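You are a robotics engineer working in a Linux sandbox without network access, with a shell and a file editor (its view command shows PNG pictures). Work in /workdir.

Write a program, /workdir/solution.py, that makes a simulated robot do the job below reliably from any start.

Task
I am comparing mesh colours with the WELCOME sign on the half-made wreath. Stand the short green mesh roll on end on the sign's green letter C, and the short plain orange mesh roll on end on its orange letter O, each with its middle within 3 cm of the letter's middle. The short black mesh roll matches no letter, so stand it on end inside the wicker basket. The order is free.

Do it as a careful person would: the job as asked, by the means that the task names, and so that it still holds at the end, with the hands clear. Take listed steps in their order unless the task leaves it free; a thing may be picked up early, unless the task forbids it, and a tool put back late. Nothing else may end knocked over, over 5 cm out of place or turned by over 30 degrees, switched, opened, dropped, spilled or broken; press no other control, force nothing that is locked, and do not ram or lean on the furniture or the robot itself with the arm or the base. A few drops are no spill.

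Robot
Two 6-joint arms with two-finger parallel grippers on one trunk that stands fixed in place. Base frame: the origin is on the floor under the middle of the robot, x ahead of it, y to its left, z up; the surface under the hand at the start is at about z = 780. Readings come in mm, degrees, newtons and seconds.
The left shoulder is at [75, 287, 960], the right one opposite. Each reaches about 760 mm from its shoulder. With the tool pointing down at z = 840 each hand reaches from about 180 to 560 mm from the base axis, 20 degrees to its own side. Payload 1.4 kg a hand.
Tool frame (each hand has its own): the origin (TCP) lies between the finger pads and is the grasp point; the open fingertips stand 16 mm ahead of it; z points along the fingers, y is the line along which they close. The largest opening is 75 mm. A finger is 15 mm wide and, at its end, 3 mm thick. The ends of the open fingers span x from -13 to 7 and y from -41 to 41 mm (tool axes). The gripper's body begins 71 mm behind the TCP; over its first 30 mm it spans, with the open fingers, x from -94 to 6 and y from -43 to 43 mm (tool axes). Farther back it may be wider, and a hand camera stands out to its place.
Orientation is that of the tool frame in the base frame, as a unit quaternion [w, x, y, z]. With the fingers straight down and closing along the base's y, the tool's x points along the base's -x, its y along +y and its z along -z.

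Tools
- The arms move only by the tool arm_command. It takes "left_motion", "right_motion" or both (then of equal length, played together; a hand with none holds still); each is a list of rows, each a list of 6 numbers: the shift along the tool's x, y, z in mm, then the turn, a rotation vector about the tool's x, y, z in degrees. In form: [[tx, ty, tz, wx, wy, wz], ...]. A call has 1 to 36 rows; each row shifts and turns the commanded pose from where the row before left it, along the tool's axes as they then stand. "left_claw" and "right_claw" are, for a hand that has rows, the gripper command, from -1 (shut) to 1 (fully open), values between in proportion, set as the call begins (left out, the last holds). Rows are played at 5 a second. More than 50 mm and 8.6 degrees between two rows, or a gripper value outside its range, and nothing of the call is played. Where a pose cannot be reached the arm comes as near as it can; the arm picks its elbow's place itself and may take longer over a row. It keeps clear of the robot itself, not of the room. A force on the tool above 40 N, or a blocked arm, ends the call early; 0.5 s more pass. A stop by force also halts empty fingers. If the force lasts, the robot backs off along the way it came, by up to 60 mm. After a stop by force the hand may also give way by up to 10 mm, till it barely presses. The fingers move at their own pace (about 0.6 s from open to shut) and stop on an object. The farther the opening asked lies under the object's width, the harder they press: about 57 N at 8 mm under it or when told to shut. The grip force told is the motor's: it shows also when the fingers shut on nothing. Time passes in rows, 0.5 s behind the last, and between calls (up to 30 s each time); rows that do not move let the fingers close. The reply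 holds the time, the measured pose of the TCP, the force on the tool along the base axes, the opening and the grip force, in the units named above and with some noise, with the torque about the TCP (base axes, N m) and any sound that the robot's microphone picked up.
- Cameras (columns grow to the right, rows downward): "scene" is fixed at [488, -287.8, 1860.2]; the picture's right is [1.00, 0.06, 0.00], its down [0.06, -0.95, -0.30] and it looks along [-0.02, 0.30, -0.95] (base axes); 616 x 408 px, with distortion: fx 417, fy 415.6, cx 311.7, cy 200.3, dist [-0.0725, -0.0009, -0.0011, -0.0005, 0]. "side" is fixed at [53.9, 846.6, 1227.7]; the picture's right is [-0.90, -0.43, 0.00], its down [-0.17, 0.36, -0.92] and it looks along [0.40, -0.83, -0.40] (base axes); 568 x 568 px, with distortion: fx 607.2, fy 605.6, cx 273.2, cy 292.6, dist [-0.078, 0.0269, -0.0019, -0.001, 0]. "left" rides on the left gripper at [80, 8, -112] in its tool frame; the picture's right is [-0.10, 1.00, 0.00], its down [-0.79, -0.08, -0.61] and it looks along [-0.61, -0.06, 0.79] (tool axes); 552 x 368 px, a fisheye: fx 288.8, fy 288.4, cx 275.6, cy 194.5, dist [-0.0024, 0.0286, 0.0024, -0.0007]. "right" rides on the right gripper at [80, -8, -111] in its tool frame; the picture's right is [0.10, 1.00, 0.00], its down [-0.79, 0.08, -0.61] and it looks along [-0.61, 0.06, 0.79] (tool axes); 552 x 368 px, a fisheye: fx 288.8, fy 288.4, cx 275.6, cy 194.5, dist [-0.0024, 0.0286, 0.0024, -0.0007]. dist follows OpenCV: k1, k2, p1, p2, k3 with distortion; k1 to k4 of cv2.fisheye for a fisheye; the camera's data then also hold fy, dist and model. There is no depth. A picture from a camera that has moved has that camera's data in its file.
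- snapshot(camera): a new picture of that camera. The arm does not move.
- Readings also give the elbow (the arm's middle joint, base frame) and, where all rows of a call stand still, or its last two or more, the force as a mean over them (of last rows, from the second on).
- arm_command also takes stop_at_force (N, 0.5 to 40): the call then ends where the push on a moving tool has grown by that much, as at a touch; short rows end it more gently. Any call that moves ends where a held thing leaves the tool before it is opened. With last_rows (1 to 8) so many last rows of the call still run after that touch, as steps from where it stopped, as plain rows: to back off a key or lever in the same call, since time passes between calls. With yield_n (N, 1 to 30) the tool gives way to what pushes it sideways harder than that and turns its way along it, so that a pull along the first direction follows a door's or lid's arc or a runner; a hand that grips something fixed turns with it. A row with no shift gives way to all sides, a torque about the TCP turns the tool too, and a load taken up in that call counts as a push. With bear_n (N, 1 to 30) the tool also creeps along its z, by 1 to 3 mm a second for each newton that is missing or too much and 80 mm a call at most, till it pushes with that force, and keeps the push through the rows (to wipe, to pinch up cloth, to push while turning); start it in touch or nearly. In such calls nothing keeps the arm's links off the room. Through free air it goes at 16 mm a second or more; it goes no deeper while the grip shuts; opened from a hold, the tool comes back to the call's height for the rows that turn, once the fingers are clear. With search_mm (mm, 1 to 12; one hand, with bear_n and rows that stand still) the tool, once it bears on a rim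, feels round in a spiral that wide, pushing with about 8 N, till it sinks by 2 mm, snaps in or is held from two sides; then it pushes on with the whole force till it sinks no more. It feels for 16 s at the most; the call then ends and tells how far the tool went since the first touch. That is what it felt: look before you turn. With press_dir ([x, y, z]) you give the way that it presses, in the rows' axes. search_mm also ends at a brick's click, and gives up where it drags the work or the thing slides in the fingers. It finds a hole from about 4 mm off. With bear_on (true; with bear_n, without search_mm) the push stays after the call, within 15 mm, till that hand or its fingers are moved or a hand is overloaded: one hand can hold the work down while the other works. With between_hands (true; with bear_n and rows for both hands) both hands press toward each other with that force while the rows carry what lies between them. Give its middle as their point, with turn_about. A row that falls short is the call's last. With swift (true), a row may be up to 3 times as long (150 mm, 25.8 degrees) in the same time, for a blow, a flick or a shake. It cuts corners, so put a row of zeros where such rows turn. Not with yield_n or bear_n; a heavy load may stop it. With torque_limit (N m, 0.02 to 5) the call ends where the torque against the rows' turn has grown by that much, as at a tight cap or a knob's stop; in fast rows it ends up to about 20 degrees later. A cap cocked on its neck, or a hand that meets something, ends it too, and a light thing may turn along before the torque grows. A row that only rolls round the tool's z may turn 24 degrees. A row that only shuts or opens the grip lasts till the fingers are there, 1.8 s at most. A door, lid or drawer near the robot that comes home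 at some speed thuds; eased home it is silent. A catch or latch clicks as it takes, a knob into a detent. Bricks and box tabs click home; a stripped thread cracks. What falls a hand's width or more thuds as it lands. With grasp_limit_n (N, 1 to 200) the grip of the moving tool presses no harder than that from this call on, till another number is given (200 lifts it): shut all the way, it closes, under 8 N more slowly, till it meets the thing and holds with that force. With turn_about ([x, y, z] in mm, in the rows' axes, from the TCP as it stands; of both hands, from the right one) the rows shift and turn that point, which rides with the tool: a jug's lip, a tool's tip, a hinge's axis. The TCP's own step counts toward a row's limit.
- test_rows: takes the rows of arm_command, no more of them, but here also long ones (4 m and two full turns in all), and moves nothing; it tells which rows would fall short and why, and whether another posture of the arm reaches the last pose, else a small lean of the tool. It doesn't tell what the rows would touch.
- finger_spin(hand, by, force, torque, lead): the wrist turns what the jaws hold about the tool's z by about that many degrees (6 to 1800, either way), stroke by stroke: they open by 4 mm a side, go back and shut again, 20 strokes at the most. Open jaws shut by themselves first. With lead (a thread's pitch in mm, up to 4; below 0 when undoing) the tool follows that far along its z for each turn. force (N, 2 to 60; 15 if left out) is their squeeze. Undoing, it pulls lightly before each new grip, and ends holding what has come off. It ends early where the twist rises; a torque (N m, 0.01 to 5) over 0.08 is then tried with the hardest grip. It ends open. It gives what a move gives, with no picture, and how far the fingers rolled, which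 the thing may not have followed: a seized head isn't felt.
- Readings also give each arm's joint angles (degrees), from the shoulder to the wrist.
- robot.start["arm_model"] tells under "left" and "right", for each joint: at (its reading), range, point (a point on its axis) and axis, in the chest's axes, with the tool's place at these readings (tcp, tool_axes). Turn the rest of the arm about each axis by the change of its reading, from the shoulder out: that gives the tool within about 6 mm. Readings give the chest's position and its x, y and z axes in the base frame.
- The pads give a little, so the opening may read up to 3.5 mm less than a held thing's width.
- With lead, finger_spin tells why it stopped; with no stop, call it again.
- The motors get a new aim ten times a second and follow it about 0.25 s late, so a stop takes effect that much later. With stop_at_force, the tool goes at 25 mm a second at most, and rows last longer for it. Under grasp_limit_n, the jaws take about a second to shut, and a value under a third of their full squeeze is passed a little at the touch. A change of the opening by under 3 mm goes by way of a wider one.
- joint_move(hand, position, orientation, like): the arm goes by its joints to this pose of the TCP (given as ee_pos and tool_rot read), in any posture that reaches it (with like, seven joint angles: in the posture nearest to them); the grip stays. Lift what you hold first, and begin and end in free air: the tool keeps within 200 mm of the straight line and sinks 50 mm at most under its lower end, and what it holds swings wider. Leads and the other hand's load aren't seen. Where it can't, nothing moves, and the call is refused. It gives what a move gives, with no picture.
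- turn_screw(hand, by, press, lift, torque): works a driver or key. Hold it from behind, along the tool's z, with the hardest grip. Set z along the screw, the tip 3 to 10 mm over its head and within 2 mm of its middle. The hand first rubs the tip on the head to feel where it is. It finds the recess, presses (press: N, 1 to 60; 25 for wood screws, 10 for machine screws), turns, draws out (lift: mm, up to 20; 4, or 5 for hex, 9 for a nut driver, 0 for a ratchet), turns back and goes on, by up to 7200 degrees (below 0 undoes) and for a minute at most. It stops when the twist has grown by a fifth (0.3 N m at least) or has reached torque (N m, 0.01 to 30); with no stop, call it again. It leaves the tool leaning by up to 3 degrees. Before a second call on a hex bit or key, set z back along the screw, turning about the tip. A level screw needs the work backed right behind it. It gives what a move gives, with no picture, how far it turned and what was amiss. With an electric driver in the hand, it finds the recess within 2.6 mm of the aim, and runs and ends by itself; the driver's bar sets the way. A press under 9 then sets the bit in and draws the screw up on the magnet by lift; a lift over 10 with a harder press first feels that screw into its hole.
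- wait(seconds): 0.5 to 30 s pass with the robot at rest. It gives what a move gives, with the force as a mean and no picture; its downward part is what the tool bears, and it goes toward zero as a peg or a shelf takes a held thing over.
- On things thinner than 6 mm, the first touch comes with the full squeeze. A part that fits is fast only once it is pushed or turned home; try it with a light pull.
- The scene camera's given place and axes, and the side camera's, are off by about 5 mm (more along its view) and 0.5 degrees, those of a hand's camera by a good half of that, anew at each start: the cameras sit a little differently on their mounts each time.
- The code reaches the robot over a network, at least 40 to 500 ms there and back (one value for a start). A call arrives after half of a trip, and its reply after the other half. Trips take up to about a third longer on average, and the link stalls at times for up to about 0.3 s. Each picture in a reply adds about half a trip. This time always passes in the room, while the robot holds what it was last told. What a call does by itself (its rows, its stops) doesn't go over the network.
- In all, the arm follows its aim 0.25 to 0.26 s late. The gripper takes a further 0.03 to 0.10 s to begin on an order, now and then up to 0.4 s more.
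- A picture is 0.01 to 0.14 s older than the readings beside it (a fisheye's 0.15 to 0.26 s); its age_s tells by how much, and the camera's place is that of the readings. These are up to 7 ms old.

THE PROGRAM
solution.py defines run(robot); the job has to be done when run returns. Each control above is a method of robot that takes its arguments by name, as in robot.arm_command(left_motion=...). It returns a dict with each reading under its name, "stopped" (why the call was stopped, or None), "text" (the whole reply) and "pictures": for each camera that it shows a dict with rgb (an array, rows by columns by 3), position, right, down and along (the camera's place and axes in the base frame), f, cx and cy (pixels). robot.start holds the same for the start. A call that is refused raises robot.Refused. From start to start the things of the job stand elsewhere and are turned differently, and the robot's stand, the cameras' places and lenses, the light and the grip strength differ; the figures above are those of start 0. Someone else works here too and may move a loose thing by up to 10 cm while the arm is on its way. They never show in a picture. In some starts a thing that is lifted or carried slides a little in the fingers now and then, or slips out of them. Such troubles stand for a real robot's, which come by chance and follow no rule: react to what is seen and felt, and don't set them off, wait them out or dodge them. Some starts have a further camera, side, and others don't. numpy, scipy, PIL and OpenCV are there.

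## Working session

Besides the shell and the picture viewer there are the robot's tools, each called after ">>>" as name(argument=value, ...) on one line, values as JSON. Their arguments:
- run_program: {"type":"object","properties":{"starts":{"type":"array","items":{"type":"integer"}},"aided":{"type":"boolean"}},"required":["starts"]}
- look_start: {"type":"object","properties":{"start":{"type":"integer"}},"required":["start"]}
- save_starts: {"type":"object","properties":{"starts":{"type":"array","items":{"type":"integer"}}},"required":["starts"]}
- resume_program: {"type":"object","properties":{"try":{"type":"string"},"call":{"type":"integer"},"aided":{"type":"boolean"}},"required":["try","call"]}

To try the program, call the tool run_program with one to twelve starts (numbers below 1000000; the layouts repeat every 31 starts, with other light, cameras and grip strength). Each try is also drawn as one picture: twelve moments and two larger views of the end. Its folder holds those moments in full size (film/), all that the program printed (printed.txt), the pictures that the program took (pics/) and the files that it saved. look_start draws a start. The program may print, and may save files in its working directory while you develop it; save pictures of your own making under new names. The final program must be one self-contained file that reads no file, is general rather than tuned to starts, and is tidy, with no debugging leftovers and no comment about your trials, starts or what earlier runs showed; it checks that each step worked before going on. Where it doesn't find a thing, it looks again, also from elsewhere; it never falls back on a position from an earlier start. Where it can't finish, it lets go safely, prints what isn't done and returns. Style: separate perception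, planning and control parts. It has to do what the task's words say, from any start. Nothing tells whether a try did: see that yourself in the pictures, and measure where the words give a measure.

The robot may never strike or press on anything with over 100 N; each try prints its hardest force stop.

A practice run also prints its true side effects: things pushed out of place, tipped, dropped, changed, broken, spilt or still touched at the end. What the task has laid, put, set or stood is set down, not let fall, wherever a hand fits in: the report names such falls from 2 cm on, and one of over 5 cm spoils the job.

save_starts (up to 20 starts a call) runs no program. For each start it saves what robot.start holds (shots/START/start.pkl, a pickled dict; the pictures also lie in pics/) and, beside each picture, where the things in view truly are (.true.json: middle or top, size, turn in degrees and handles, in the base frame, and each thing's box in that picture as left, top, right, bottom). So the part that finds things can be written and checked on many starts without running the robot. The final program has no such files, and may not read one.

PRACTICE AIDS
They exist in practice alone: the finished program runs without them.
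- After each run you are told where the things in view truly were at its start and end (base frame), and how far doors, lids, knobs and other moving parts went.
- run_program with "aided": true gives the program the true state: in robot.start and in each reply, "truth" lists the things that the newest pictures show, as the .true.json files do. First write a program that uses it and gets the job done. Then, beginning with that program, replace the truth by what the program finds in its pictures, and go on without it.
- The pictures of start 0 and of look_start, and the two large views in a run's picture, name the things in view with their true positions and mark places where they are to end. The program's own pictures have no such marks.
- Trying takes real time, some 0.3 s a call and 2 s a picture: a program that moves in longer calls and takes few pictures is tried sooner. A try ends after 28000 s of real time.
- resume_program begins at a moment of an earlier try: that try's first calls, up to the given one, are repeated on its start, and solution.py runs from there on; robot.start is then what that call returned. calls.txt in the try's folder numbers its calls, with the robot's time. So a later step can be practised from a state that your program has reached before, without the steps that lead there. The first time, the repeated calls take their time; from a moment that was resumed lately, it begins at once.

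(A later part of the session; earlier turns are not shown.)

```bash
cd /workdir && cat parts/0_model.py parts/1a_view.py
```

```text
"""Stand the green and the orange mesh roll on the C and the O of the WELCOME sign,
and the black one in the wicker basket.

The program loops: look at the table, choose the easiest roll that is not in its place,
move it, and look again. Parts: model, perception, planning, control, job.
Lengths are in mm, angles in degrees, places in the robot's base frame.
"""
from contextlib import suppress
from dataclasses import dataclass, field, replace
from functools import partial
from itertools import product

import cv2
import numpy as np
from scipy.ndimage import maximum_filter1d
from scipy.optimize import least_squares
from scipy.sparse.csgraph import dijkstra
from scipy.spatial import Delaunay
from scipy.spatial.transform import Rotation

# --------------------------------------------------------------------------------------
# Model: the things and the robot
# --------------------------------------------------------------------------------------

UP = np.array([0.0, 0.0, 1.0])
CORNERS = np.array([[1, -1], [-1, -1], [-1, 1], [1, 1]])
TABLE_Z = 780.0
TABLE_MIDDLE = np.array([565.0, 0.0])    # of the part that the arms reach
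ROLL_RADIUS, ROLL_LENGTH = 27.5, 140.0

SIGN_Z = TABLE_Z + 22
SIGN_HALF = np.array([238.0, 76.0])
# The middles of the letters in the sign's own frame: x along the word, y to the letters' heads.
LETTERS = np.array([[64.2 * i, 1.55 * i * i] for i in range(-3, 4)])
LETTER_OF = {"green": LETTERS["WELCOME".index("C")], "orange": LETTERS["WELCOME".index("O")]}

BASKET_FLOOR_Z, BASKET_RIM_Z = TABLE_Z + 8, TABLE_Z + 90
BASKET_RIM_HALF, BASKET_FOOT_HALF = np.array([130.0, 100.0]), np.array([112.0, 82.0])
BASKET_WALL = 12.0

ERRANDS = {"green": "on the letter C", "orange": "on the letter O", "black": "in the basket"}

HANDS = ("left", "right")
OPEN_WIDTH = 75.0


class Trouble(Exception):
    """A step did not work out as planned."""


def turn(axis, degrees):
    """Rotation matrices about coordinate axis 0, 1 or 2."""
    angle = np.radians(degrees)
    i, j = (axis + 1) % 3, (axis + 2) % 3
    matrix = np.zeros(np.shape(angle) + (3, 3))
    matrix[..., axis, axis] = 1
    matrix[..., i, i] = matrix[..., j, j] = np.cos(angle)
    matrix[..., j, i] = np.sin(angle)
    matrix[..., i, j] = -np.sin(angle)
    return matrix


def norm(vectors):
    return np.sqrt(np.einsum("...i,...i", vectors, vectors))


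def unit(vectors):
    return vectors / (norm(vectors)[..., None] + 1e-12)


def wrap(degrees):
    return (degrees + 180) % 360 - 180


def atan2(y, x):
    return np.degrees(np.arctan2(y, x))


def ramp(value, low, high):
    return np.clip((value - low) / (high - low), 0, 1)


def lattice(half_x, half_y, step):
    """A grid of points centred on zero, as rows by columns by 2."""
    xs, ys = (step * np.arange(-(half // step), half // step + 1) for half in (half_x, half_y))
    return np.stack(np.meshgrid(xs, ys), -1).astype(float)


def cube(half):
    """All whole-numbered points in space with coordinates from -half to half."""
    return np.indices((2 * half + 1,) * 3).reshape(3, -1).T - float(half)


def at_height(xy, z):
    return np.concatenate([xy, np.broadcast_to(z, xy.shape[:-1])[..., None]], -1)


def swing(start, end):
    """The smallest rotation that takes one unit vector to another."""
    cross = np.cross(start, end)
    return Rotation.from_rotvec(unit(cross) * np.arctan2(norm(cross), start @ end)).as_matrix()


def tool_axes(pose):
    """A pose is (x, y, z, heading, lean, pitch): pitch 0 is level, 90 fingers down,
    and lean is the slope of the line along which the fingers close."""
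    return turn(2, pose[..., 3]) @ turn(0, pose[..., 4]) @ turn(1, 90 + pose[..., 5])


def as_pose(position, axes):
    heading = atan2(-axes[..., 0, 1], axes[..., 1, 1])
    lean = np.degrees(np.arcsin(np.clip(axes[..., 2, 1], -1, 1)))
    pitch = atan2(-axes[..., 2, 2], -axes[..., 2, 0])
    return np.concatenate([position, np.stack([heading, lean, pitch], -1)], -1)


def raised(pose, height):
    return pose + np.multiply.outer(height, [0, 0, 1, 0, 0, 0])


@dataclass
class Roll:
    centre: np.ndarray
    axis: np.ndarray

    @classmethod
    def of(cls, guess):
        return cls(guess[:3], unit(guess[3:]))

    @classmethod
    def on_end(cls, xy, surface_z, axis=UP):
        foot = np.array([xy[0], xy[1], surface_z + ROLL_RADIUS * norm(axis[:2])])
        return cls(foot + axis * ROLL_LENGTH / 2, axis)

    @classmethod
    def lying(cls, xy, surface_z, heading):
        return cls(np.array([xy[0], xy[1], surface_z + ROLL_RADIUS]), turn(2, heading)[:, 0])

    @property
    def guess(self):
        return np.append(self.centre, self.axis)

    @property
    def stands(self):
        return abs(self.axis[2]) > 0.9

    @property
    def foot(self):
        return self.centre - np.copysign(ROLL_LENGTH / 2, self.axis[2]) * self.axis

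    @property
    def hull(self):
        """Points whose convex hull covers the roll."""
        rim = (ROLL_RADIUS + 3) * turn(2, np.arange(0, 360, 30.0))[:, :, 0] @ swing(UP, self.axis).T
        return np.vstack([self.centre + rim + end * ROLL_LENGTH / 2 * self.axis for end in (-1, 1)])

    def settled(self):
        """The roll after it is let go: one that leans a little rights itself."""
        foot = self.foot
        return Roll.on_end(foot, foot[2] - ROLL_RADIUS * norm(self.axis[:2])) if self.stands else self

    def distance_to(self, other):
        """How far an end of this roll is at most from the other's."""
        return norm(self.centre - other.centre) + ROLL_LENGTH / 2 * norm(np.cross(self.axis, other.axis))

    def in_tool(self, pose):
        axes = tool_axes(pose)
        return Roll((self.centre - pose[:3]) @ axes, self.axis @ axes)

    def from_tool(self, pose):
        axes = tool_axes(pose)
        return Roll(pose[:3] + axes @ self.centre, axes @ self.axis)


@dataclass
class Frame:
    """Where the sign or the basket is on the table."""
    origin: np.ndarray
    yaw: float

    def to_base(self, xy):
        return self.origin + xy @ turn(2, self.yaw)[:2, :2].T

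    def points(self, xy, z):
        return at_height(self.to_base(xy), z)

    def to_own(self, points):
        return (points[..., :2] - self.origin) @ turn(2, self.yaw)[:2, :2]


@dataclass
class World:
    sign: Frame = None
    basket: Frame = None
    rolls: dict = field(default_factory=dict)

    def without(self, colour):
        return replace(self, rolls={c: roll for c, roll in self.rolls.items() if c != colour})

    def surface_z(self, points):
        """The height of what a roll at these places rests on."""
        z = np.full(points.shape[:-1], TABLE_Z)
        for frame, half, top in ((self.sign, SIGN_HALF, SIGN_Z),
                                 (self.basket, BASKET_FOOT_HALF, BASKET_FLOOR_Z)):
            if frame is not None:
                z = np.where((np.abs(frame.to_own(points)) < half).all(-1), top, z)
        return z

    def in_basket(self, roll):
        return self.surface_z(roll.centre) == BASKET_FLOOR_Z


class Chain:
    """One arm's kinematics and shape.

    Joints: base yaw, shoulder, elbow, wrist pitch, wrist yaw, wrist roll.
    """
    SHOULDER, UPPER_ARM = np.array([20.0, 0, 0]), np.array([0, 0, 264.0])
    FOREARM, WRIST, HAND = np.array([-60.0, 0, 245]), np.array([0, 0, 74.0]), np.array([44, 0, 166.3])
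    # The elbow stays a little bent, since the arm is unsteady at full stretch.
    LOWEST, HIGHEST = np.array([-120, -84, 34, -85, -85, -114]), np.array([120, 114, 172, 85, 85, 114])
    LEEWAY = 1.5
    ARM_RADIUS = 38.0
    # Balls that cover a finger (x, z, radius) and the gripper with its camera (x, y, z, radius).
    FINGER = np.array([[-3, 12, 4], [3, -10, 6], [-28, -10, 5], [-2, -32, 10], [-55, -32, 8],
                       [-6, -52, 14], [-45, -52, 12], [-85, -55, 10]], float)
    GRIPPER = np.array([[-15, -25, -78, 22], [-15, 25, -78, 22], [-70, -25, -82, 26],
                        [-70, 25, -82, 26], [-44, 0, -115, 32], [-44, 0, -165, 34], [10, 0, -122, 8],
                        [35, 0, -122, 10], [60, 0, -122, 12], [87, 0, -119, 21]], float)

    def __init__(self, hand, offsets=0.0, shift=0.0):
        """The arm's joints truly stand `offsets` from their readings, and all of it `shift` away."""
        self.side = 1 if hand == "left" else -1
        self.base = np.array([60.0, 300.0 * self.side, 960.0]) + shift
        self.offsets = offsets

    def links(self, q):
        """The joints' places from the shoulder to the TCP, the wrist's axes and the tool's."""
        q = q + self.offsets
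        plane = turn(2, q[..., 0])
        slopes = np.cumsum(q[..., 1:4], -1)
        places = [self.base + plane @ self.SHOULDER]
        for i, link in enumerate((self.UPPER_ARM, self.FOREARM, self.WRIST)):
            wrist = plane @ turn(1, slopes[..., i])
            places.append(places[-1] + wrist @ link)
        tool = wrist @ turn(0, -q[..., 4]) @ turn(2, q[..., 5])
        return places + [places[-1] + tool @ self.HAND], wrist, tool

    def joints(self, pose):
        """The joint angles for poses, and the degrees left to the nearest limit."""
        tool = tool_axes(pose)
        centre = pose[..., :3] - tool @ self.HAND - self.base
        yaw = atan2(centre[..., 1], centre[..., 0])
        local = turn(2, -yaw) @ tool
        slope = 90 + atan2(-local[..., 2, 2], local[..., 0, 2])
        wrist = turn(1, slope) @ self.WRIST
        out = norm(centre[..., :2]) - self.SHOULDER[0] - wrist[..., 0]
        up = centre[..., 2] - wrist[..., 2]
        upper, fore = norm(self.UPPER_ARM), norm(self.FOREARM)
        bend = np.arccos(np.clip((out**2 + up**2 - upper**2 - fore**2) / (2 * upper * fore), -1, 1))
        shoulder = atan2(out, up) - atan2(fore * np.sin(bend), upper + fore * np.cos(bend))
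        elbow = np.degrees(bend) - atan2(self.FOREARM[0], self.FOREARM[2])
        q = np.stack([yaw, shoulder, elbow, slope - shoulder - elbow,
                      np.degrees(np.arcsin(np.clip(local[..., 1, 2], -1, 1))),
                      atan2(local[..., 1, 0], local[..., 1, 1])], -1) - self.offsets
        return q, np.minimum(q - self.LOWEST, self.HIGHEST - q).min(-1)

    def pose(self, q):
        places, _, tool = self.links(q)
        return as_pose(places[-1], tool)

    def from_reading(self, angles):
        a, s = angles, self.side
        return np.array([-s * a[0], a[1], a[3], a[4], s * (a[5] - 90), -s * a[6]])

    def to_reading(self, q):
        s = self.side
        return np.array([-s * q[0], q[1], 0, q[2], q[3], 90 + s * q[4], -s * q[5]])

    def balls(self, q, width, load=None):
        """Centres and radii of balls that cover the arm and the roll it holds (in tool axes)."""
        (shoulder, elbow, pitch_joint, yaw_joint, tcp), wrist, tool = self.links(q)
        x, z, radius = self.FINGER.T
        hand = [np.column_stack([x, s * (width / 2 + radius), z, radius]) for s in (-1, 1)]
        hand.append(self.GRIPPER)
        if load is not None:
            along = np.linspace(-1, 1, 5)[:, None] * (ROLL_LENGTH / 2 - ROLL_RADIUS)
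            hand.append(np.column_stack([load.centre + along * load.axis, np.full(5, ROLL_RADIUS)]))
        hand = np.vstack(hand)
        arm = [yaw_joint - 62 * wrist[..., 0]]
        arm += [pitch_joint + t * (elbow - pitch_joint) for t in np.linspace(0, 1, 6)]
        arm += [elbow + t * (shoulder - elbow) for t in (0.2, 0.4, 0.6)]
        centres = tcp[..., None, :] + hand[:, :3] @ np.swapaxes(tool, -1, -2)
        return (np.concatenate([centres, np.stack(arm, -2)], -2),
                np.concatenate([hand[:, 3], np.full(len(arm), self.ARM_RADIUS)]))

    def hulls(self, q, width):
        """Sets of points whose convex hulls cover the arm, closely so at the fingers."""
        places, _, tool = self.links(q)
        finger = np.array([[9, -2, 19], [9, 5, 19], [-17, -3, 3], [-94, -3, -60], [8, 21, -50], [-20, 27, -72]])
        parts = [(finger + [0, width / 2, 0]) * [1, s, 1] for s in (-1, 1)]
        parts.append(np.array([[x, y, z] for x in (-94, 6) for y in (-45, 45) for z in (-68, -130)]))
        centres, radii = (part[2 * len(self.FINGER) + 4:] for part in self.balls(q, width))
        return [places[-1] + part @ tool.T for part in parts] + [
            centre + 1.2 * radius * unit(cube(1)) for centre, radius in zip(centres, radii)]


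# --------------------------------------------------------------------------------------
# Perception: pictures and the sign
# --------------------------------------------------------------------------------------

def tones(rgb):
    """Brightness, red over green and green over blue, all as logarithms."""
    red, green, blue = cv2.split(np.log(np.float32(rgb) + 8))
    return cv2.merge([(red + green + blue) / 3, red - green, green - blue])


def read(image, pixels):
    """The image's values at a 2D array of pixels; NaN outside the picture."""
    return cv2.remap(image, np.float32(pixels), None, cv2.INTER_LINEAR, borderValue=(np.nan,) * 4)


@dataclass
class Camera:
    """A lens, its place, and its axes (columns: the picture's right, its down, the view)."""
    lens: dict
    position: np.ndarray
    axes: np.ndarray

    @classmethod
    def of(cls, picture):
        axes = np.column_stack([picture[key] for key in ("right", "down", "along")])
        return cls(picture, np.array(picture["position"], float), axes)

    def moved(self, shift, rotation=np.eye(3)):
        return Camera(self.lens, shift + rotation @ self.position, rotation @ self.axes)

    def rays(self, points):
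        return unit((points - self.position) @ self.axes)

    def pixels(self, points):
        x, y, z = np.moveaxis(np.float32(self.rays(points)), -1, 0)
        lens, k = self.lens, np.float32([*self.lens.get("dist", ()), 0, 0, 0, 0, 0])
        if lens.get("model") == "fisheye":
            across = np.hypot(x, y) + 1e-9
            angle = np.arctan2(across, z)
            scale = angle * np.polyval([k[3], k[2], k[1], k[0], 1], angle ** 2) / across
            u, v, in_front = x * scale, y * scale, z > 0.1
        else:
            x, y = x / np.maximum(z, 0.4), y / np.maximum(z, 0.4)
            r2 = x * x + y * y
            scale = np.polyval([k[4], k[1], k[0], 1], r2) + 2 * (k[2] * y + k[3] * x)
            u, v, in_front = x * scale + k[3] * r2, y * scale + k[2] * r2, z > 0.55
        u = np.where(in_front, lens["f"] * u + lens["cx"], -1e4)
        return np.float32(np.stack([u, lens.get("fy", lens["f"]) * v + lens["cy"]], -1))


class View:
    """A picture with its camera. What lies behind the given hulls in it is unknown."""

    def __init__(self, rgb, camera, hulls, veil=0):
        self.rgb, self.camera, self.tones, self.maps = rgb, camera, tones(rgb), {}
        self.veil = np.zeros(rgb.shape[:2] + (1,), np.float32) + veil
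        for pixels in map(camera.pixels, hulls):
            if np.abs(pixels).max() < 5000:
                cv2.fillConvexPoly(self.veil, cv2.convexHull(np.int32(pixels.round())), np.nan)

    def without(self, hulls):
        return View(self.rgb, self.camera, hulls, self.veil)

    def sample(self, image, points):
        return read(image, self.camera.pixels(points))

    def features(self, kind):
        """An image of the likeness to a kind of thing, and of the tones."""
        if kind not in self.maps:
            self.maps[kind] = np.float32(np.dstack([likeness(self.tones, kind), self.tones]) + self.veil)
        return self.maps[kind]

    def pixel_size(self, points):
        return norm(points - self.camera.position) / self.camera.lens["f"]

    def plan_view(self, points):
        """The tones at a grid of points, with the unknown ones made neutral."""
        values = self.sample(self.tones + self.veil, points)
        return np.where(np.isnan(values), self.tones.mean((0, 1)), values)


def draw_sign():
    """The print of the sign at 1 mm a pixel, rows along the sign's y, the C in the middle."""
    orange, cream, purple, green = (235, 155, 90), (234, 218, 190), (205, 158, 208), (180, 192, 110)
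    oval = turn(2, np.arange(45, 406, 15.0))[:, :2, 0] * [14.5, 19.5]
    e = [(11, 20), (-11, 20), (-11, 0), (6, 0), (-11, 0), (-11, -20), (11, -20)]
    strokes = ([(-19, 20), (-9, -20), (0, 19), (9, -20), (19, 20)], e, [(-10, 20), (-10, -20), (11, -20)],
               oval[:19] * [1.2, 1] + [4, 0], oval, [(-16, -20), (-16, 20), (0, -5), (16, 20), (16, -20)], e)
    flag = [(-29, 42), (29, 42), (29, -25), (0, -50), (-29, -25)]
    image = np.full((121, 461, 3), (168, 112, 95), np.uint8)
    for middle, colour, stroke in zip(LETTERS, (orange, cream, purple, green) * 2, strokes):
        frame = Frame(middle + [230, 60], middle[0] / 33)
        outline, letter = (np.int32(16 * frame.to_base(np.array(shape))) for shape in (flag, stroke))
        cv2.fillPoly(image, [outline], colour, cv2.LINE_AA, 4)
        cv2.polylines(image, [letter], False, (70, 55, 45), 5, cv2.LINE_AA, 4)
    return tones(cv2.GaussianBlur(image, (0, 0), 2))


SIGN_PRINT = draw_sign()
SIGN_SHOWS = 0.2    # the least score of a true match


def correlate(image, pattern):
    return cv2.matchTemplate(image, np.ascontiguousarray(pattern), cv2.TM_CCOEFF_NORMED)


def peak(scores):
    """The best of a grid of scores, and its offset in steps from the middle of the grid."""
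    _, best, _, (x, y) = cv2.minMaxLoc(scores)
    near = np.pad(scores, 1, "edge")[y:y + 3, x:x + 3]
    finer = [(a - c) / (2 * (a - 2 * b + c) - 1e-9) for a, b, c in (near[1], near[:, 1])]
    return best, np.add([x, y], finer) - (np.array(scores.shape[::-1]) - 1) / 2


def search_sign(views, near, reach=0, half_turn=0):
    """The sign's best match within a distance and a turn of a frame: its score and its rough frame."""
    pattern, found = cv2.blur(SIGN_PRINT, (15, 15))[::5, ::5], []
    for yaw in near.yaw + np.arange(-half_turn, half_turn + 1, 6):
        frame = Frame(near.origin, yaw)
        points = frame.points(lattice(230 + reach, 60 + reach, 5), SIGN_Z)
        matches = [correlate(cv2.blur(view.plan_view(points), (3, 3)), pattern) for view in views]
        score, offset = peak((np.maximum(matches, 0) ** 2).sum(0))
        found.append((score, Frame(frame.to_base(5 * offset), yaw)))
    return max(found, key=lambda item: item[0])


def turn_to_sign(view, sign):
    """The view's camera, turned by up to some degrees so that the sign shows about where it is."""
    camera = view.camera
    turns = Rotation.from_rotvec(1.25 * cube(8), degrees=True).as_matrix()
    offsets = sign.points(lattice(230, 60, 10).reshape(-1, 2), SIGN_Z) - camera.position
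    seen = view.sample(cv2.GaussianBlur(view.tones, (0, 0), 2.5), camera.position + offsets @ turns)
    seen = np.where(np.isnan(seen), view.tones.mean((0, 1)), seen)
    seen = unit((seen - seen.mean(1, keepdims=True)).reshape(len(turns), -1))
    scores = seen @ cv2.blur(SIGN_PRINT, (15, 15))[::10, ::10].ravel()
    return replace(camera, axes=turns[scores.argmax()] @ camera.axes)


def sight_letters(view, sign, reach):
    """The numbers of the letters that show near their places, and the points where they show."""
    numbers, points = [], []
    for number, middle in enumerate(LETTERS):
        pattern = cv2.getRectSubPix(cv2.blur(SIGN_PRINT[..., 0], (5, 5)), (53, 59), middle + [230, 60])
        image = view.plan_view(sign.points(middle + lattice(26 + reach, 29 + reach, 1), SIGN_Z))
        score, offset = peak(correlate(cv2.blur(image[..., 0], (5, 5)), pattern))
        hidden = np.isnan(view.sample(view.veil, sign.points(middle + offset + lattice(20, 20, 10), SIGN_Z)))
        if score > 0.7 and np.abs(offset).max() < reach - 1 and not hidden.any():
            numbers.append(number)
            points.append(sign.points(middle + offset, SIGN_Z))
    return np.array(numbers, int), np.reshape(points, (-1, 3))


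def fit_sign(views, near):
    """The sign's frame from a rough one and the letters that show."""
    sightings = [(view.camera, *sight_letters(view, near, 16)) for view in views]

    def misfits(x):
        letters = Frame(near.origin + x[:2], near.yaw + x[2]).points(LETTERS, SIGN_Z)
        misses = [camera.rays(letters[numbers]) - camera.rays(points) for camera, numbers, points in sightings]
        return np.append(np.degrees(np.vstack(misses)) / 0.4, x / [10, 10, 3])

    x = least_squares(misfits, np.zeros(3), loss="soft_l1").x
    return Frame(near.origin + x[:2], near.yaw + x[2])


def follow_sign(world, views):
    """Bring the sign's place up to date if another is clearly better, and tell whether it shows."""
    score, rough = search_sign(views, world.sign, 130, 36)
    DBG.append([(0, score), (0, search_sign(views, world.sign)[0])])
    if score > max(SIGN_SHOWS, 2 * search_sign(views, world.sign)[0]) and norm(rough.origin - world.sign.origin) > 30:
        world.sign = fit_sign(views, rough)
    return score > SIGN_SHOWS
```

```bash
cd /workdir && cat parts/1b_things.py parts/1c_eyes.py
```

```text
# --------------------------------------------------------------------------------------
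# Perception: the rolls and the basket. A guess is a row of numbers: centre and axis for
# a roll; x, y and yaw for the basket. Slack is how far off a guess may be and still count.
# --------------------------------------------------------------------------------------

FILLET, CORE_RADIUS = 5.0, 14.2
SHEEN = 2.0         # the mesh's colour fades this far inside a roll's outline
ROLL_SLACKS = (9, 7, 5, 4, 4)
LABEL_REACH = 53.0  # the label lies within this distance of a roll's centre


def likeness(picture_tones, kind):
    """How much each pixel looks like a colour of mesh, or like wicker, from 0 to 1."""
    brightness, red, yellow = cv2.split(picture_tones)
    shade = np.percentile(brightness, 75) - brightness
    if kind == "green":
        return ramp(0.58 * yellow - 0.81 * red, 0.1, 0.3)
    if kind == "orange":
        return ramp(red, 0.36, 0.52) * ramp(yellow, 0.25, 0.45)
    if kind == "black":
        return ramp(shade, 0.6, 1.1) * ramp(cv2.blur(yellow, (5, 5)), 0.4, 0.25)
    grain = cv2.medianBlur(cv2.blur(np.abs(brightness - cv2.medianBlur(brightness, 5)), (3, 3)), 5)
    straw = ramp(np.hypot(red - 0.28, 0.7 * yellow - 0.3), 0.24, 0.14)
    return ramp(grain, 0.015, 0.045) * cv2.blur(straw, (5, 5))


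def climb(evidence, start, spread, slacks):
    """The guess near a start with the most evidence, and that evidence.

    Samples ever closer round the best guesses. Each row of the spread is a usual error of the start.
    """
    random = np.random.default_rng(0)
    best = 1.3 * random.normal(size=(400, len(spread)))
    for slack in slacks:
        steps = random.multivariate_normal(best.mean(0), 1.4 * np.cov(best.T), 400)
        scores = evidence(start + steps @ spread, slack) - 0.004 * norm(steps) ** 2
        best = steps[np.argsort(scores)[-40:]]
    found = start + best.mean(0) @ spread
    return found, evidence(found[None], slacks[-1])[0]


def locate(evidence, guesses, known, spread_at, slacks, enough):
    """The guess that the evidence points to, or None. A known place stands unless another is clearly better."""
    scores = np.concatenate([evidence(part, slacks[0]) for part in np.array_split(guesses, len(guesses) // 2000 + 1)])
    found = []
    for _ in range(4):
        start = guesses[scores.argmax()]
        scores[norm(guesses[:, :3] - start[:3]) < 40] = -np.inf
        found.append(climb(evidence, start, spread_at(start), slacks))
    best, score = max(found, key=lambda item: item[1])
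    DBG.append(found)
    if known is not None:
        near, near_score = climb(evidence, known, spread_at(known) / 2, slacks)
        DBG[-1] = found + [(near, near_score)]
        agrees = norm(near[:2] - known[:2]) < 3 * slacks[-1] and norm(near[3:] - known[3:]) < 0.3
        if agrees and near_score > max(enough / 3, (score - enough / 2) / 1.5):
            return known
    return best if score > enough else None


def places_to_search(step, known, radius):
    """A grid of places within the arms' reach, and within a radius of a known one."""
    xy = lattice(380, 900, step).reshape(-1, 2) + TABLE_MIDDLE
    wanted = np.min([norm(xy - Chain(hand).base[:2]) for hand in HANDS], 0) < 820
    return xy[wanted if known is None or np.isinf(radius) else norm(xy - known[:2]) < radius]


def facing_frames(guesses, eye):
    """Rolls' own axes (rows: toward the eye, sideways, lengthways), and the eye's distance and height in them."""
    axes, to_eye = unit(guesses[:, 3:]), eye - guesses[:, :3]
    side = unit(np.cross(axes, to_eye))
    frames = np.stack([np.cross(side, axes), side, axes], 1)
    own = frames @ to_eye[..., None]
    return frames, own[:, 0], own[:, 2]


def roll_outlines(guesses, eye, density):
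    """Points on the outlines of rolls as seen from a place, and the normals there."""
    sides, ends = (np.linspace(-1, 1, 2 * count * density + 1)[1::2] for count in (10, 7))
    across, along = np.array([(s, t) for s in (-1, 1) for t in sides] + [(s, t) for t in (-1, 1) for s in ends]).T
    along = along * (ROLL_LENGTH / 2 - FILLET)
    frames, distance, height = facing_frames(guesses, eye)
    graze = np.arccos(ROLL_RADIUS / np.maximum(distance, ROLL_RADIUS))
    around = np.where((height - along) * along > 0, np.pi - across * (np.pi - graze), across * graze)
    outward = np.stack([np.cos(around), np.sin(around)], -1)
    normals = unit(at_height(outward, (ROLL_RADIUS - distance * outward[..., 0]) / (height - along + 1e-9)))
    points = at_height((ROLL_RADIUS - FILLET) * outward, along) + FILLET * normals
    return guesses[:, None, :3] + points @ frames, normals @ frames


def end_face(view, image, guesses):
    """How much the nearer end of rolls shows the mesh's colour, and a pale core round a dark hole."""
    frames, distance, height = facing_frames(guesses, view.camera.position)
    circle = turn(2, np.arange(0, 360, 45.0))[:, :2, 0] @ frames[:, :2]
    middle = (guesses[:, :3] + np.copysign(ROLL_LENGTH / 2, height) * frames[:, 2])[:, None]
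    hole, core, mesh = (view.sample(image, middle + radius * circle) for radius in (8, CORE_RADIUS, 21))
    facing = ramp((np.abs(height) - ROLL_LENGTH / 2) / np.hypot(distance, height), 0.15, 0.8)
    return np.nan_to_num(facing * [mesh[..., 0], np.clip(3 * (core - hole)[..., 1], -1, 1)]).mean(-1)


def roll_evidence(views, colour, guesses, slack):
    """How much the views show a roll of this colour at each guess: up to about 1 a view."""
    total = 0
    for view in views:
        image = view.features(colour)
        depth = np.maximum(slack, 1.2 * view.pixel_size(guesses[:, :3]))[:, None, None]
        points, normals = roll_outlines(guesses, view.camera.position, 1)
        inside, outside = (view.sample(image, points + (side - SHEEN) * normals) for side in (-depth, depth))
        step = np.nan_to_num(inside - outside)
        face, core = end_face(view, image, guesses)
        coloured = ramp(np.nan_to_num(inside[..., 0]).mean(1) + face, 0.1, 0.5)
        shape = ramp(norm(step[..., 1:] * [1, 2, 2]), 0.05, 0.35).mean(1) + face + core
        total += step[..., 0].mean(1) + 0.3 * coloured * shape - 0.15 * np.isfinite(inside[..., 0]).mean(1)
    return total


def resting_spread(guess):
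    """The usual errors of a guess at a roll that stands, leans or lies."""
    rise = abs(guess[5])
    return np.diag([8, 8, 3.5, 0.012, 0.012, 0] if rise > 0.9 else [8, 8, 3 + 5 * rise, 0.15, 0.15, 0.05 + rise / 7])


def resting_guesses(world, xy, axis):
    height = ROLL_LENGTH / 2 if axis[2] else ROLL_RADIUS
    return np.hstack([at_height(xy, world.surface_z(xy) + height), np.tile(axis, (len(xy), 1))])


def allow_for_lean(evidence, guess):
    """The guess, or a clearly better one of a roll that leans on something."""
    leaning, score = climb(evidence, guess, np.diag([15, 15, 10, 0.35, 0.35, 0.35]), (12, 10, *ROLL_SLACKS))
    differs = abs(unit(leaning[3:]) @ unit(guess[3:])) < np.cos(np.radians(22))
    return leaning if differs and score > 1.15 * evidence(guess[None], ROLL_SLACKS[-1])[0] else guess


def follow_roll(world, views, colour, radius):
    """Bring the place of one of the job's rolls up to date, standing or lying, and tell whether it shows."""
    known = world.rolls[colour].guess if colour in world.rolls else None
    guesses = [resting_guesses(world, places_to_search(10, known, radius), UP)]
    guesses += [resting_guesses(world, places_to_search(18, known, radius), turn(2, heading)[:, 0])
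                for heading in np.arange(0, 180, 22.5)]
    evidence = partial(roll_evidence, views, colour)
    found = locate(evidence, np.vstack(guesses), known, resting_spread, ROLL_SLACKS, 0.8)
    if found is not None:
        world.rolls[colour] = Roll.of(allow_for_lean(evidence, found) if known is None else found)
    return found is not None


def core_evidence(view, xy):
    """How much the view shows the dark hole in a standing roll's top over a fine grid, up to 1."""
    radius = norm(lattice(25, 25, 2.5))
    disc, pattern = np.float32(radius < 24), np.float32(ramp(radius, 10, 15))
    pattern = disc * (pattern - pattern[radius < 24].mean())
    image = view.sample(view.tones + view.veil, at_height(xy, TABLE_Z + ROLL_LENGTH))[..., 0]
    hidden, image = np.float32(np.isnan(image)), np.nan_to_num(image)
    hidden, mean, square = (cv2.filter2D(part, -1, disc / disc.sum()) for part in (hidden, image, image ** 2))
    contrast = np.sqrt((square - mean ** 2 + 0.01) * disc.sum() * (pattern ** 2).sum())
    match = cv2.filter2D(image, -1, pattern) / contrast * (hidden < 0.002)
    return cv2.blur(cv2.dilate(ramp(match, 0.55, 0.85), np.ones((9, 9))), (5, 5))


def follow_spare_roll(world, views):
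    """Bring up to date the place of the white roll, which matters only as it is in the way to the sign."""
    known = world.rolls.get("white")
    hulls = [roll.hull for roll in world.without("white").rolls.values()]
    hulls.append(world.sign.points(CORNERS * SIGN_HALF, SIGN_Z))
    xy = lattice(130, 130, 2.5) + known.centre[:2] if known else lattice(410, 900, 2.5) + TABLE_MIDDLE
    scores = sum(core_evidence(view.without(hulls), xy) for view in views)
    scores *= world.sign.to_own(xy)[..., 1] < -160
    enough = 1.2 + 1.5 * scores[len(xy) // 2, len(xy) // 2] if known else 0.6
    DBG.append([(xy, scores.max()), (scores, enough)])
    if scores.max() > enough:
        world.rolls["white"] = Roll.on_end(xy.reshape(-1, 2)[scores.argmax()], TABLE_Z)


def known_mean(values):
    return np.nansum(values, -1) / (np.isfinite(values).sum(-1) + 1)


def colour_cover(view, image, guesses, slack):
    """How well outlines enclose a colour, up to 1. It may be missing where the label can be."""
    points, normals = roll_outlines(guesses, view.camera.position, 2)
    depths = slack * np.resize([0.3, 1.0, 0.6, 1.4], points.shape[1])[:, None]
    inside, outside = (view.sample(image, points + (side - SHEEN) * normals)[..., 0] for side in (-depths, depths))
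    due = np.where(norm(points - guesses[:, None, :3]) < LABEL_REACH, 0.3, 1)
    return known_mean(1 - due * (1 - inside) - 1.2 * outside)


def snap_to_edges(view, image, guess, spread):
    """Fit a guess to the sharp edges that run close along its outline."""
    offsets, run = np.linspace(-9, 6, 101), 8
    (points,), (normals,) = roll_outlines(guess[None], view.camera.position, run)
    bands = view.sample(image, points[:, None] + offsets[:, None] * normals[:, None])
    bands, points, normals = (part.reshape(-1, run, *part.shape[1:]).mean(1) for part in (bands, points, normals))
    slope = np.nan_to_num(norm(np.gradient(bands[..., 1:], offsets, axis=1))) * view.pixel_size(points)[:, None]
    inside, outside = (np.nan_to_num([np.interp(offsets + depth, offsets, band) for band in bands[..., 0]])
                       for depth in (-3.6, 0.9))
    inside[norm(points - guess[:3]) < LABEL_REACH] *= 0.2
    edges = (slope == maximum_filter1d(slope, 7)) * ramp(slope, 0.005, 0.14) * (1 - outside)
    levers = np.hstack([normals, ((points - guess[:3]) @ guess[3:])[:, None] * normals])

    def evidence(guesses, slack):
        pulls = (edges[:, None] * np.exp(-((offsets - offsets[:, None]) / slack) ** 2)).max(-1)
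        pulls += (inside - outside) / 3
        return np.mean([np.interp((guesses - guess) @ lever, offsets, pull) for lever, pull in zip(levers, pulls)], 0)

    return climb(evidence, guess, spread, (2.5, 2, 1.5, 1.2, 1, 0.8, 0.6, 0.6))[0]


def walls_between(basket, eye, point):
    """Hulls that cover those walls of the basket which part an eye from a point in it."""
    foot, rim = basket.points(CORNERS * BASKET_FOOT_HALF, TABLE_Z), basket.points(CORNERS * BASKET_RIM_HALF, BASKET_RIM_Z)
    hulls = []
    for i in range(4):
        across = unit(np.cross(rim[i] - foot[i], foot[i - 1] - foot[i]))
        if ((eye - foot[i]) @ across) * ((point - foot[i]) @ across) < 0:
            nodes = np.linspace(np.linspace(foot[i], foot[i - 1], 13), np.linspace(rim[i], rim[i - 1], 13), 5)
            hulls += [node + 18 * unit(cube(1)) for node in nodes.reshape(-1, 3)]
    return hulls


def fit_roll(view, colour, expected, screens):
    """A resting roll's exact place in a close view, or None if it does not show about where expected.

    A roll that is mostly behind the screens (hulls) is taken to be as expected.
    """
    coloured = likeness(view.tones, colour) * np.nan_to_num(view.veil[..., 0] + 1, nan=0.5)
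    screened = View(view.rgb, view.camera, screens).veil
    outline, _ = roll_outlines(expected.guess[None], view.camera.position, 1)
    if (view.sample(np.float32(np.isnan(screened)), outline) > 0.5).mean() > 0.6:
        return expected
    image = np.float32(np.dstack([coloured, cv2.GaussianBlur(view.tones, (0, 0), 0.7)]) + screened)
    spread = resting_spread(expected.guess)
    guess, _ = climb(partial(colour_cover, view, image), expected.guess, spread, (10, 8, 6, 5, 4, 3))
    for share in (0.7, 0.4):
        guess = snap_to_edges(view, image, guess, share * spread)
    points, normals = roll_outlines(guess[None], view.camera.position, 2)
    inside, outside = (view.sample(image + view.veil, points + (side - SHEEN) * normals)[..., 0] for side in (-4, 4))
    DBG.append(known_mean(inside - outside)[0])
    shows = colour_cover(view, image, guess[None], 4) > 0.3 and known_mean(inside - outside) > 0.07
    return Roll.of(guess) if shows else None


def weave(view):
    """An image of the fine pattern of light and dark, such as the mesh has."""
    fine, coarse = (cv2.GaussianBlur(view.tones[..., 0], (0, 0), blur) for blur in (2, 7))
    return np.clip(fine - coarse, -0.15, 0.15) + view.veil[..., 0]


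class Hold:
    """Follows a held roll's slides by its pattern. All places and views are in tool axes."""

    def __init__(self, grip, view):
        own = np.random.default_rng(0).normal(size=(3000, 3)) * [1, 1, 1.6]
        own /= np.maximum(norm(own[:, :2]) / ROLL_RADIUS, np.abs(own[:, 2]) / (ROLL_LENGTH / 2))[:, None]
        on_end = np.isclose(np.abs(own[:, 2:]), ROLL_LENGTH / 2)
        axes = swing(UP, grip.axis).T
        points, normals = grip.centre + own @ axes, unit(own * np.where(on_end, UP, 1 - UP)) @ axes
        (pattern,) = view.sample(weave(view), points[None])
        shown = np.isfinite(pattern) & ((unit(view.camera.position - points) * normals).sum(1) > 0.35)
        self.first_grip, self.points, self.pattern = grip, points[shown][:500], pattern[shown][:500]
        self.ways = np.array([grip.axis, np.cross([0, 1, 0], grip.axis)])
        self.slide = np.zeros(3)    # along the roll, across it, and the pivot between the fingers

    @property
    def grip(self):
        pivot = turn(1, self.slide[2])
        return Roll(pivot @ self.first_grip.centre + self.slide[:2] @ self.ways, pivot @ self.first_grip.axis)

    def update(self, view):
        image, pattern = weave(view), self.pattern

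        def matches(slides):
            seen = view.sample(image, self.points @ turn(1, -slides[:, 2]) + (slides[:, :2] @ self.ways)[:, None])
            due = (np.isfinite(seen) + 1) @ pattern ** 2 / 2
            return unit(np.nan_to_num(seen)) @ pattern / np.sqrt(due + 1e-9)

        slides = np.array(list(product(np.arange(-39, 40, 1.5), range(-9, 10, 3), range(-21, 22, 3))))
        for step in (1, 0.4):
            slides = slides[matches(slides).argmax()] + step * cube(3)
        best = slides[matches(slides).argmax()]
        score, old_score = matches(np.array([best, self.slide]))
        DBG.append((best, score, old_score))
        if score > max(0.5, old_score + 0.15):
            self.slide = best


def basket_evidence(views, guesses, slack):
    """How much the views show wicker inside the basket's outline and none round it: up to 1 a view."""
    halves = np.array([BASKET_RIM_HALF, BASKET_FOOT_HALF])[:, None, None] - [[16, 0], [0, 16]]
    xy = guesses[:, None, :2] + (halves * CORNERS[:, None]).reshape(-1, 2) @ turn(2, -guesses[:, 2])[:, :2, :2]
    corners = at_height(xy, np.repeat([BASKET_RIM_Z, TABLE_Z], 8))
    spokes = np.float32(turn(2, np.arange(0, 360, 6.0))[:, :2, 0])
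    total = 0
    for view in views:
        pixels = view.camera.pixels(corners)
        middle = pixels.mean(1, keepdims=True)
        extents = ((pixels - middle) @ spokes.T).max(1, keepdims=True)
        radii = 1 / (spokes[::2] @ spokes.T / (extents + 1e-6)).max(-1, keepdims=True)
        depth = 1 + slack / view.pixel_size(corners.mean(1))[:, None, None]
        core, inside, outside = (read(view.features("wicker"), middle + radius * spokes[::2])[..., 0]
                                 for radius in (radii / 2, radii - depth, radii + depth))
        total += np.nan_to_num((core + 2 * inside) / 3 - outside).mean(1)
    return total


def follow_basket(world, views, radius):
    """Bring the basket's place up to date, and tell whether it shows."""
    known = None if world.basket is None else np.append(world.basket.origin, world.basket.yaw)
    guesses = np.vstack([at_height(places_to_search(25, known, radius), yaw) for yaw in range(0, 180, 20)])
    found = locate(partial(basket_evidence, views), guesses, known, lambda _: np.diag([20, 20, 15]),
                   (25, 18, 12, 9, 9), 0.7)
    if found is not None:
        world.basket = Frame(found[:2], found[2])
    return found is not None


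# --------------------------------------------------------------------------------------
# Perception: the cameras together, calibrated on the sign
# --------------------------------------------------------------------------------------

@dataclass
class Shot:
    """A picture, with each arm's joint angles and opening when it was taken."""
    name: str
    rgb: np.ndarray
    postures: dict


@dataclass
class Rig:
    """The arms' kinematics and the cameras: the hands' in tool axes, fixed ones in the base frame."""
    chains: dict
    cameras: dict

    def camera(self, shot):
        if shot.name not in HANDS:
            return self.cameras[shot.name]
        places, _, tool = self.chains[shot.name].links(shot.postures[shot.name][0])
        return self.cameras[shot.name].moved(places[-1], tool)

    def view(self, shot):
        return View(shot.rgb, self.camera(shot), [hull for hand, posture in shot.postures.items()
                                                  for hull in self.chains[hand].hulls(*posture)])

    def corrected(self, errors):
        """The rig with errors, nine for each camera or its arm, given in units of their usual size."""
        rig = Rig({}, dict(self.cameras))
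        for (name, camera), error in zip(self.cameras.items(), errors.reshape(-1, 9)):
            if name in HANDS:
                rig.chains[name] = Chain(name, error[3:] * [0.6, 0.25, 0.25, 2.5, 2, 2], error[:3] * [8, 8, 4])
            else:
                rotation = Rotation.from_rotvec(0.5 * error[3:6], degrees=True).as_matrix()
                rig.cameras[name] = Camera(camera.lens, camera.position + 7 * error[:3], rotation @ camera.axes)
        return rig


def fit_mount(mount, pictures):
    """Shift a hand camera (in tool axes) so that the open fingers show where they are."""
    corners = np.array([[-60, 37.5, -62], [-17, 37.5, 1], [7, 37.5, 16], [7, 38.8, 16], [6, 47.4, -20]])
    outward = np.repeat([[0, -1, 0], [0, -1, 0], [0.8, 0, 0.6], [0, 1, 0]], [8, 3, 2, 8], 0)
    outline = np.vstack([np.linspace(a, b, count + 2)[1:-1]
                         for a, b, count in zip(corners, corners[1:], [8, 3, 2, 8])])
    outline, outward = (np.vstack([part, part * [1, -1, 1]]) for part in (outline, outward))
    brightness = np.mean([tones(rgb)[..., 0] for rgb in pictures], 0)
    for step in (1.2, 0.25):
        shifts = step * cube(10)
        outside, inside = (cv2.remap(brightness, mount.pixels(outline + side * outward - shifts[:, None]),
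                                     None, cv2.INTER_LINEAR) for side in (0.7, -0.7))
        mount = mount.moved(shifts[(outside - inside).mean(1).argmax()])
    return mount


def fit_rig(given, sign, sightings):
    """The rig and the sign's frame that best explain sightings (shot, letters, rays to them)."""

    def misfits(x):
        rig, frame = given.corrected(x[3:]), Frame(x[:2], x[2])
        misses = [rig.camera(shot).rays(frame.points(letters, SIGN_Z)) - rays for shot, letters, rays in sightings]
        return np.append(np.arcsinh(np.degrees(np.vstack(misses)) / 0.4), x[3:])

    start = np.append([*sign.origin, sign.yaw], np.zeros(9 * len(given.cameras)))
    x = least_squares(misfits, start, x_scale="jac", ftol=1e-4).x
    return given.corrected(x[3:]), Frame(x[:2], x[2])


def fit_to_sign(given, sign, shots):
    """The true rig and sign from pictures of the sign and a rough guess at it, or None."""
    rig = given = replace(given, cameras={
        name: fit_mount(camera, [shot.rgb for shot in shots if shot.name == name]) if name in HANDS else camera
        for name, camera in given.cameras.items()})
    for rough in (True, True, False, False):
        sightings, agreeing = [], []
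        for shot in shots:
            view = rig.view(shot)
            if rough:
                view.camera = turn_to_sign(view, sign)
            numbers, points = sight_letters(view, sign, 20)
            if len(numbers) >= 3:
                rays, due = view.camera.rays(points), view.camera.rays(sign.points(LETTERS[numbers], SIGN_Z))
                sightings.append((shot, LETTERS[numbers], rays))
                agreeing += [shot.name] * int(np.degrees(np.median(norm(rays - due))) < 0.7)
        if not sightings:
            return None
        rig, sign = fit_rig(given, sign, sightings)
    return (rig, sign) if all(agreeing.count(hand) >= 3 for hand in HANDS) else None


class Eyes:
    """Takes pictures and keeps the picture of the world up to date."""

    def __init__(self, link, arms):
        self.link, self.arms = link, arms
        cameras = {name: Camera.of(picture) for name, picture in link.readings["pictures"].items()}
        for hand in HANDS:
            back = Rotation.from_quat(np.roll(link.readings[f"{hand}_tool_rot"], -1)).as_matrix().T
            cameras[hand] = cameras[hand].moved(-back @ link.readings[f"{hand}_ee_pos"], back)
        self.rig = Rig({hand: arm.chain for hand, arm in arms.items()}, cameras)
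        self.first_shots = [self.shot(name, link.readings) for name in HANDS]

    def shot(self, name, reply):
        return Shot(name, reply["pictures"][name]["rgb"],
                    {hand: (arm.joints, arm.width) for hand, arm in self.arms.items()})

    def shoot(self, *names):
        """New pictures of these cameras, or of all, once the arms have come to rest."""
        self.link.call("wait", seconds=0.5)
        return [self.shot(name, self.link.call("snapshot", camera=name)) for name in names or self.rig.cameras]

    def views(self, shots):
        return [self.rig.view(shot) for shot in shots]

    def spot_sign(self, shots):
        score, sign = search_sign(self.views(shots), Frame(TABLE_MIDDLE + [85, 0], 0), 600, 180)
        return sign if score > SIGN_SHOWS else None

    def survey(self, world, shots, radius=np.inf):
        """Search for each thing this far from where it was, and tell which of the job's do not show."""
        views = self.views(shots)
        seen = {"sign": follow_sign(world, views), "basket": follow_basket(world, views, radius)}
        for colour in ERRANDS:
            if np.isinf(radius) or colour in world.rolls:
                seen[colour] = follow_roll(world, views, colour, radius)
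        follow_spare_roll(world, views)
        return [name for name, shows in seen.items() if not shows]

    def glance(self, world):
        """Follow what has been moved a little. What the arm hides is taken to be where it was."""
        self.survey(world, self.shoot(), 130)

    def close_up(self, arm, colour, world):
        """A roll as a hand's camera sees it from close by, or None if it is not about where it was."""
        view, roll = self.rig.view(*self.shoot(arm.hand)), world.rolls[colour]
        screens = walls_between(world.basket, view.camera.position, roll.centre) if world.in_basket(roll) else []
        return fit_roll(view, colour, roll, screens)

    def view_of_fingers(self, arm):
        """A new view of a hand's camera, in tool axes."""
        view = self.rig.view(*self.shoot(arm.hand))
        view.camera = self.rig.cameras[arm.hand]
        return view
```

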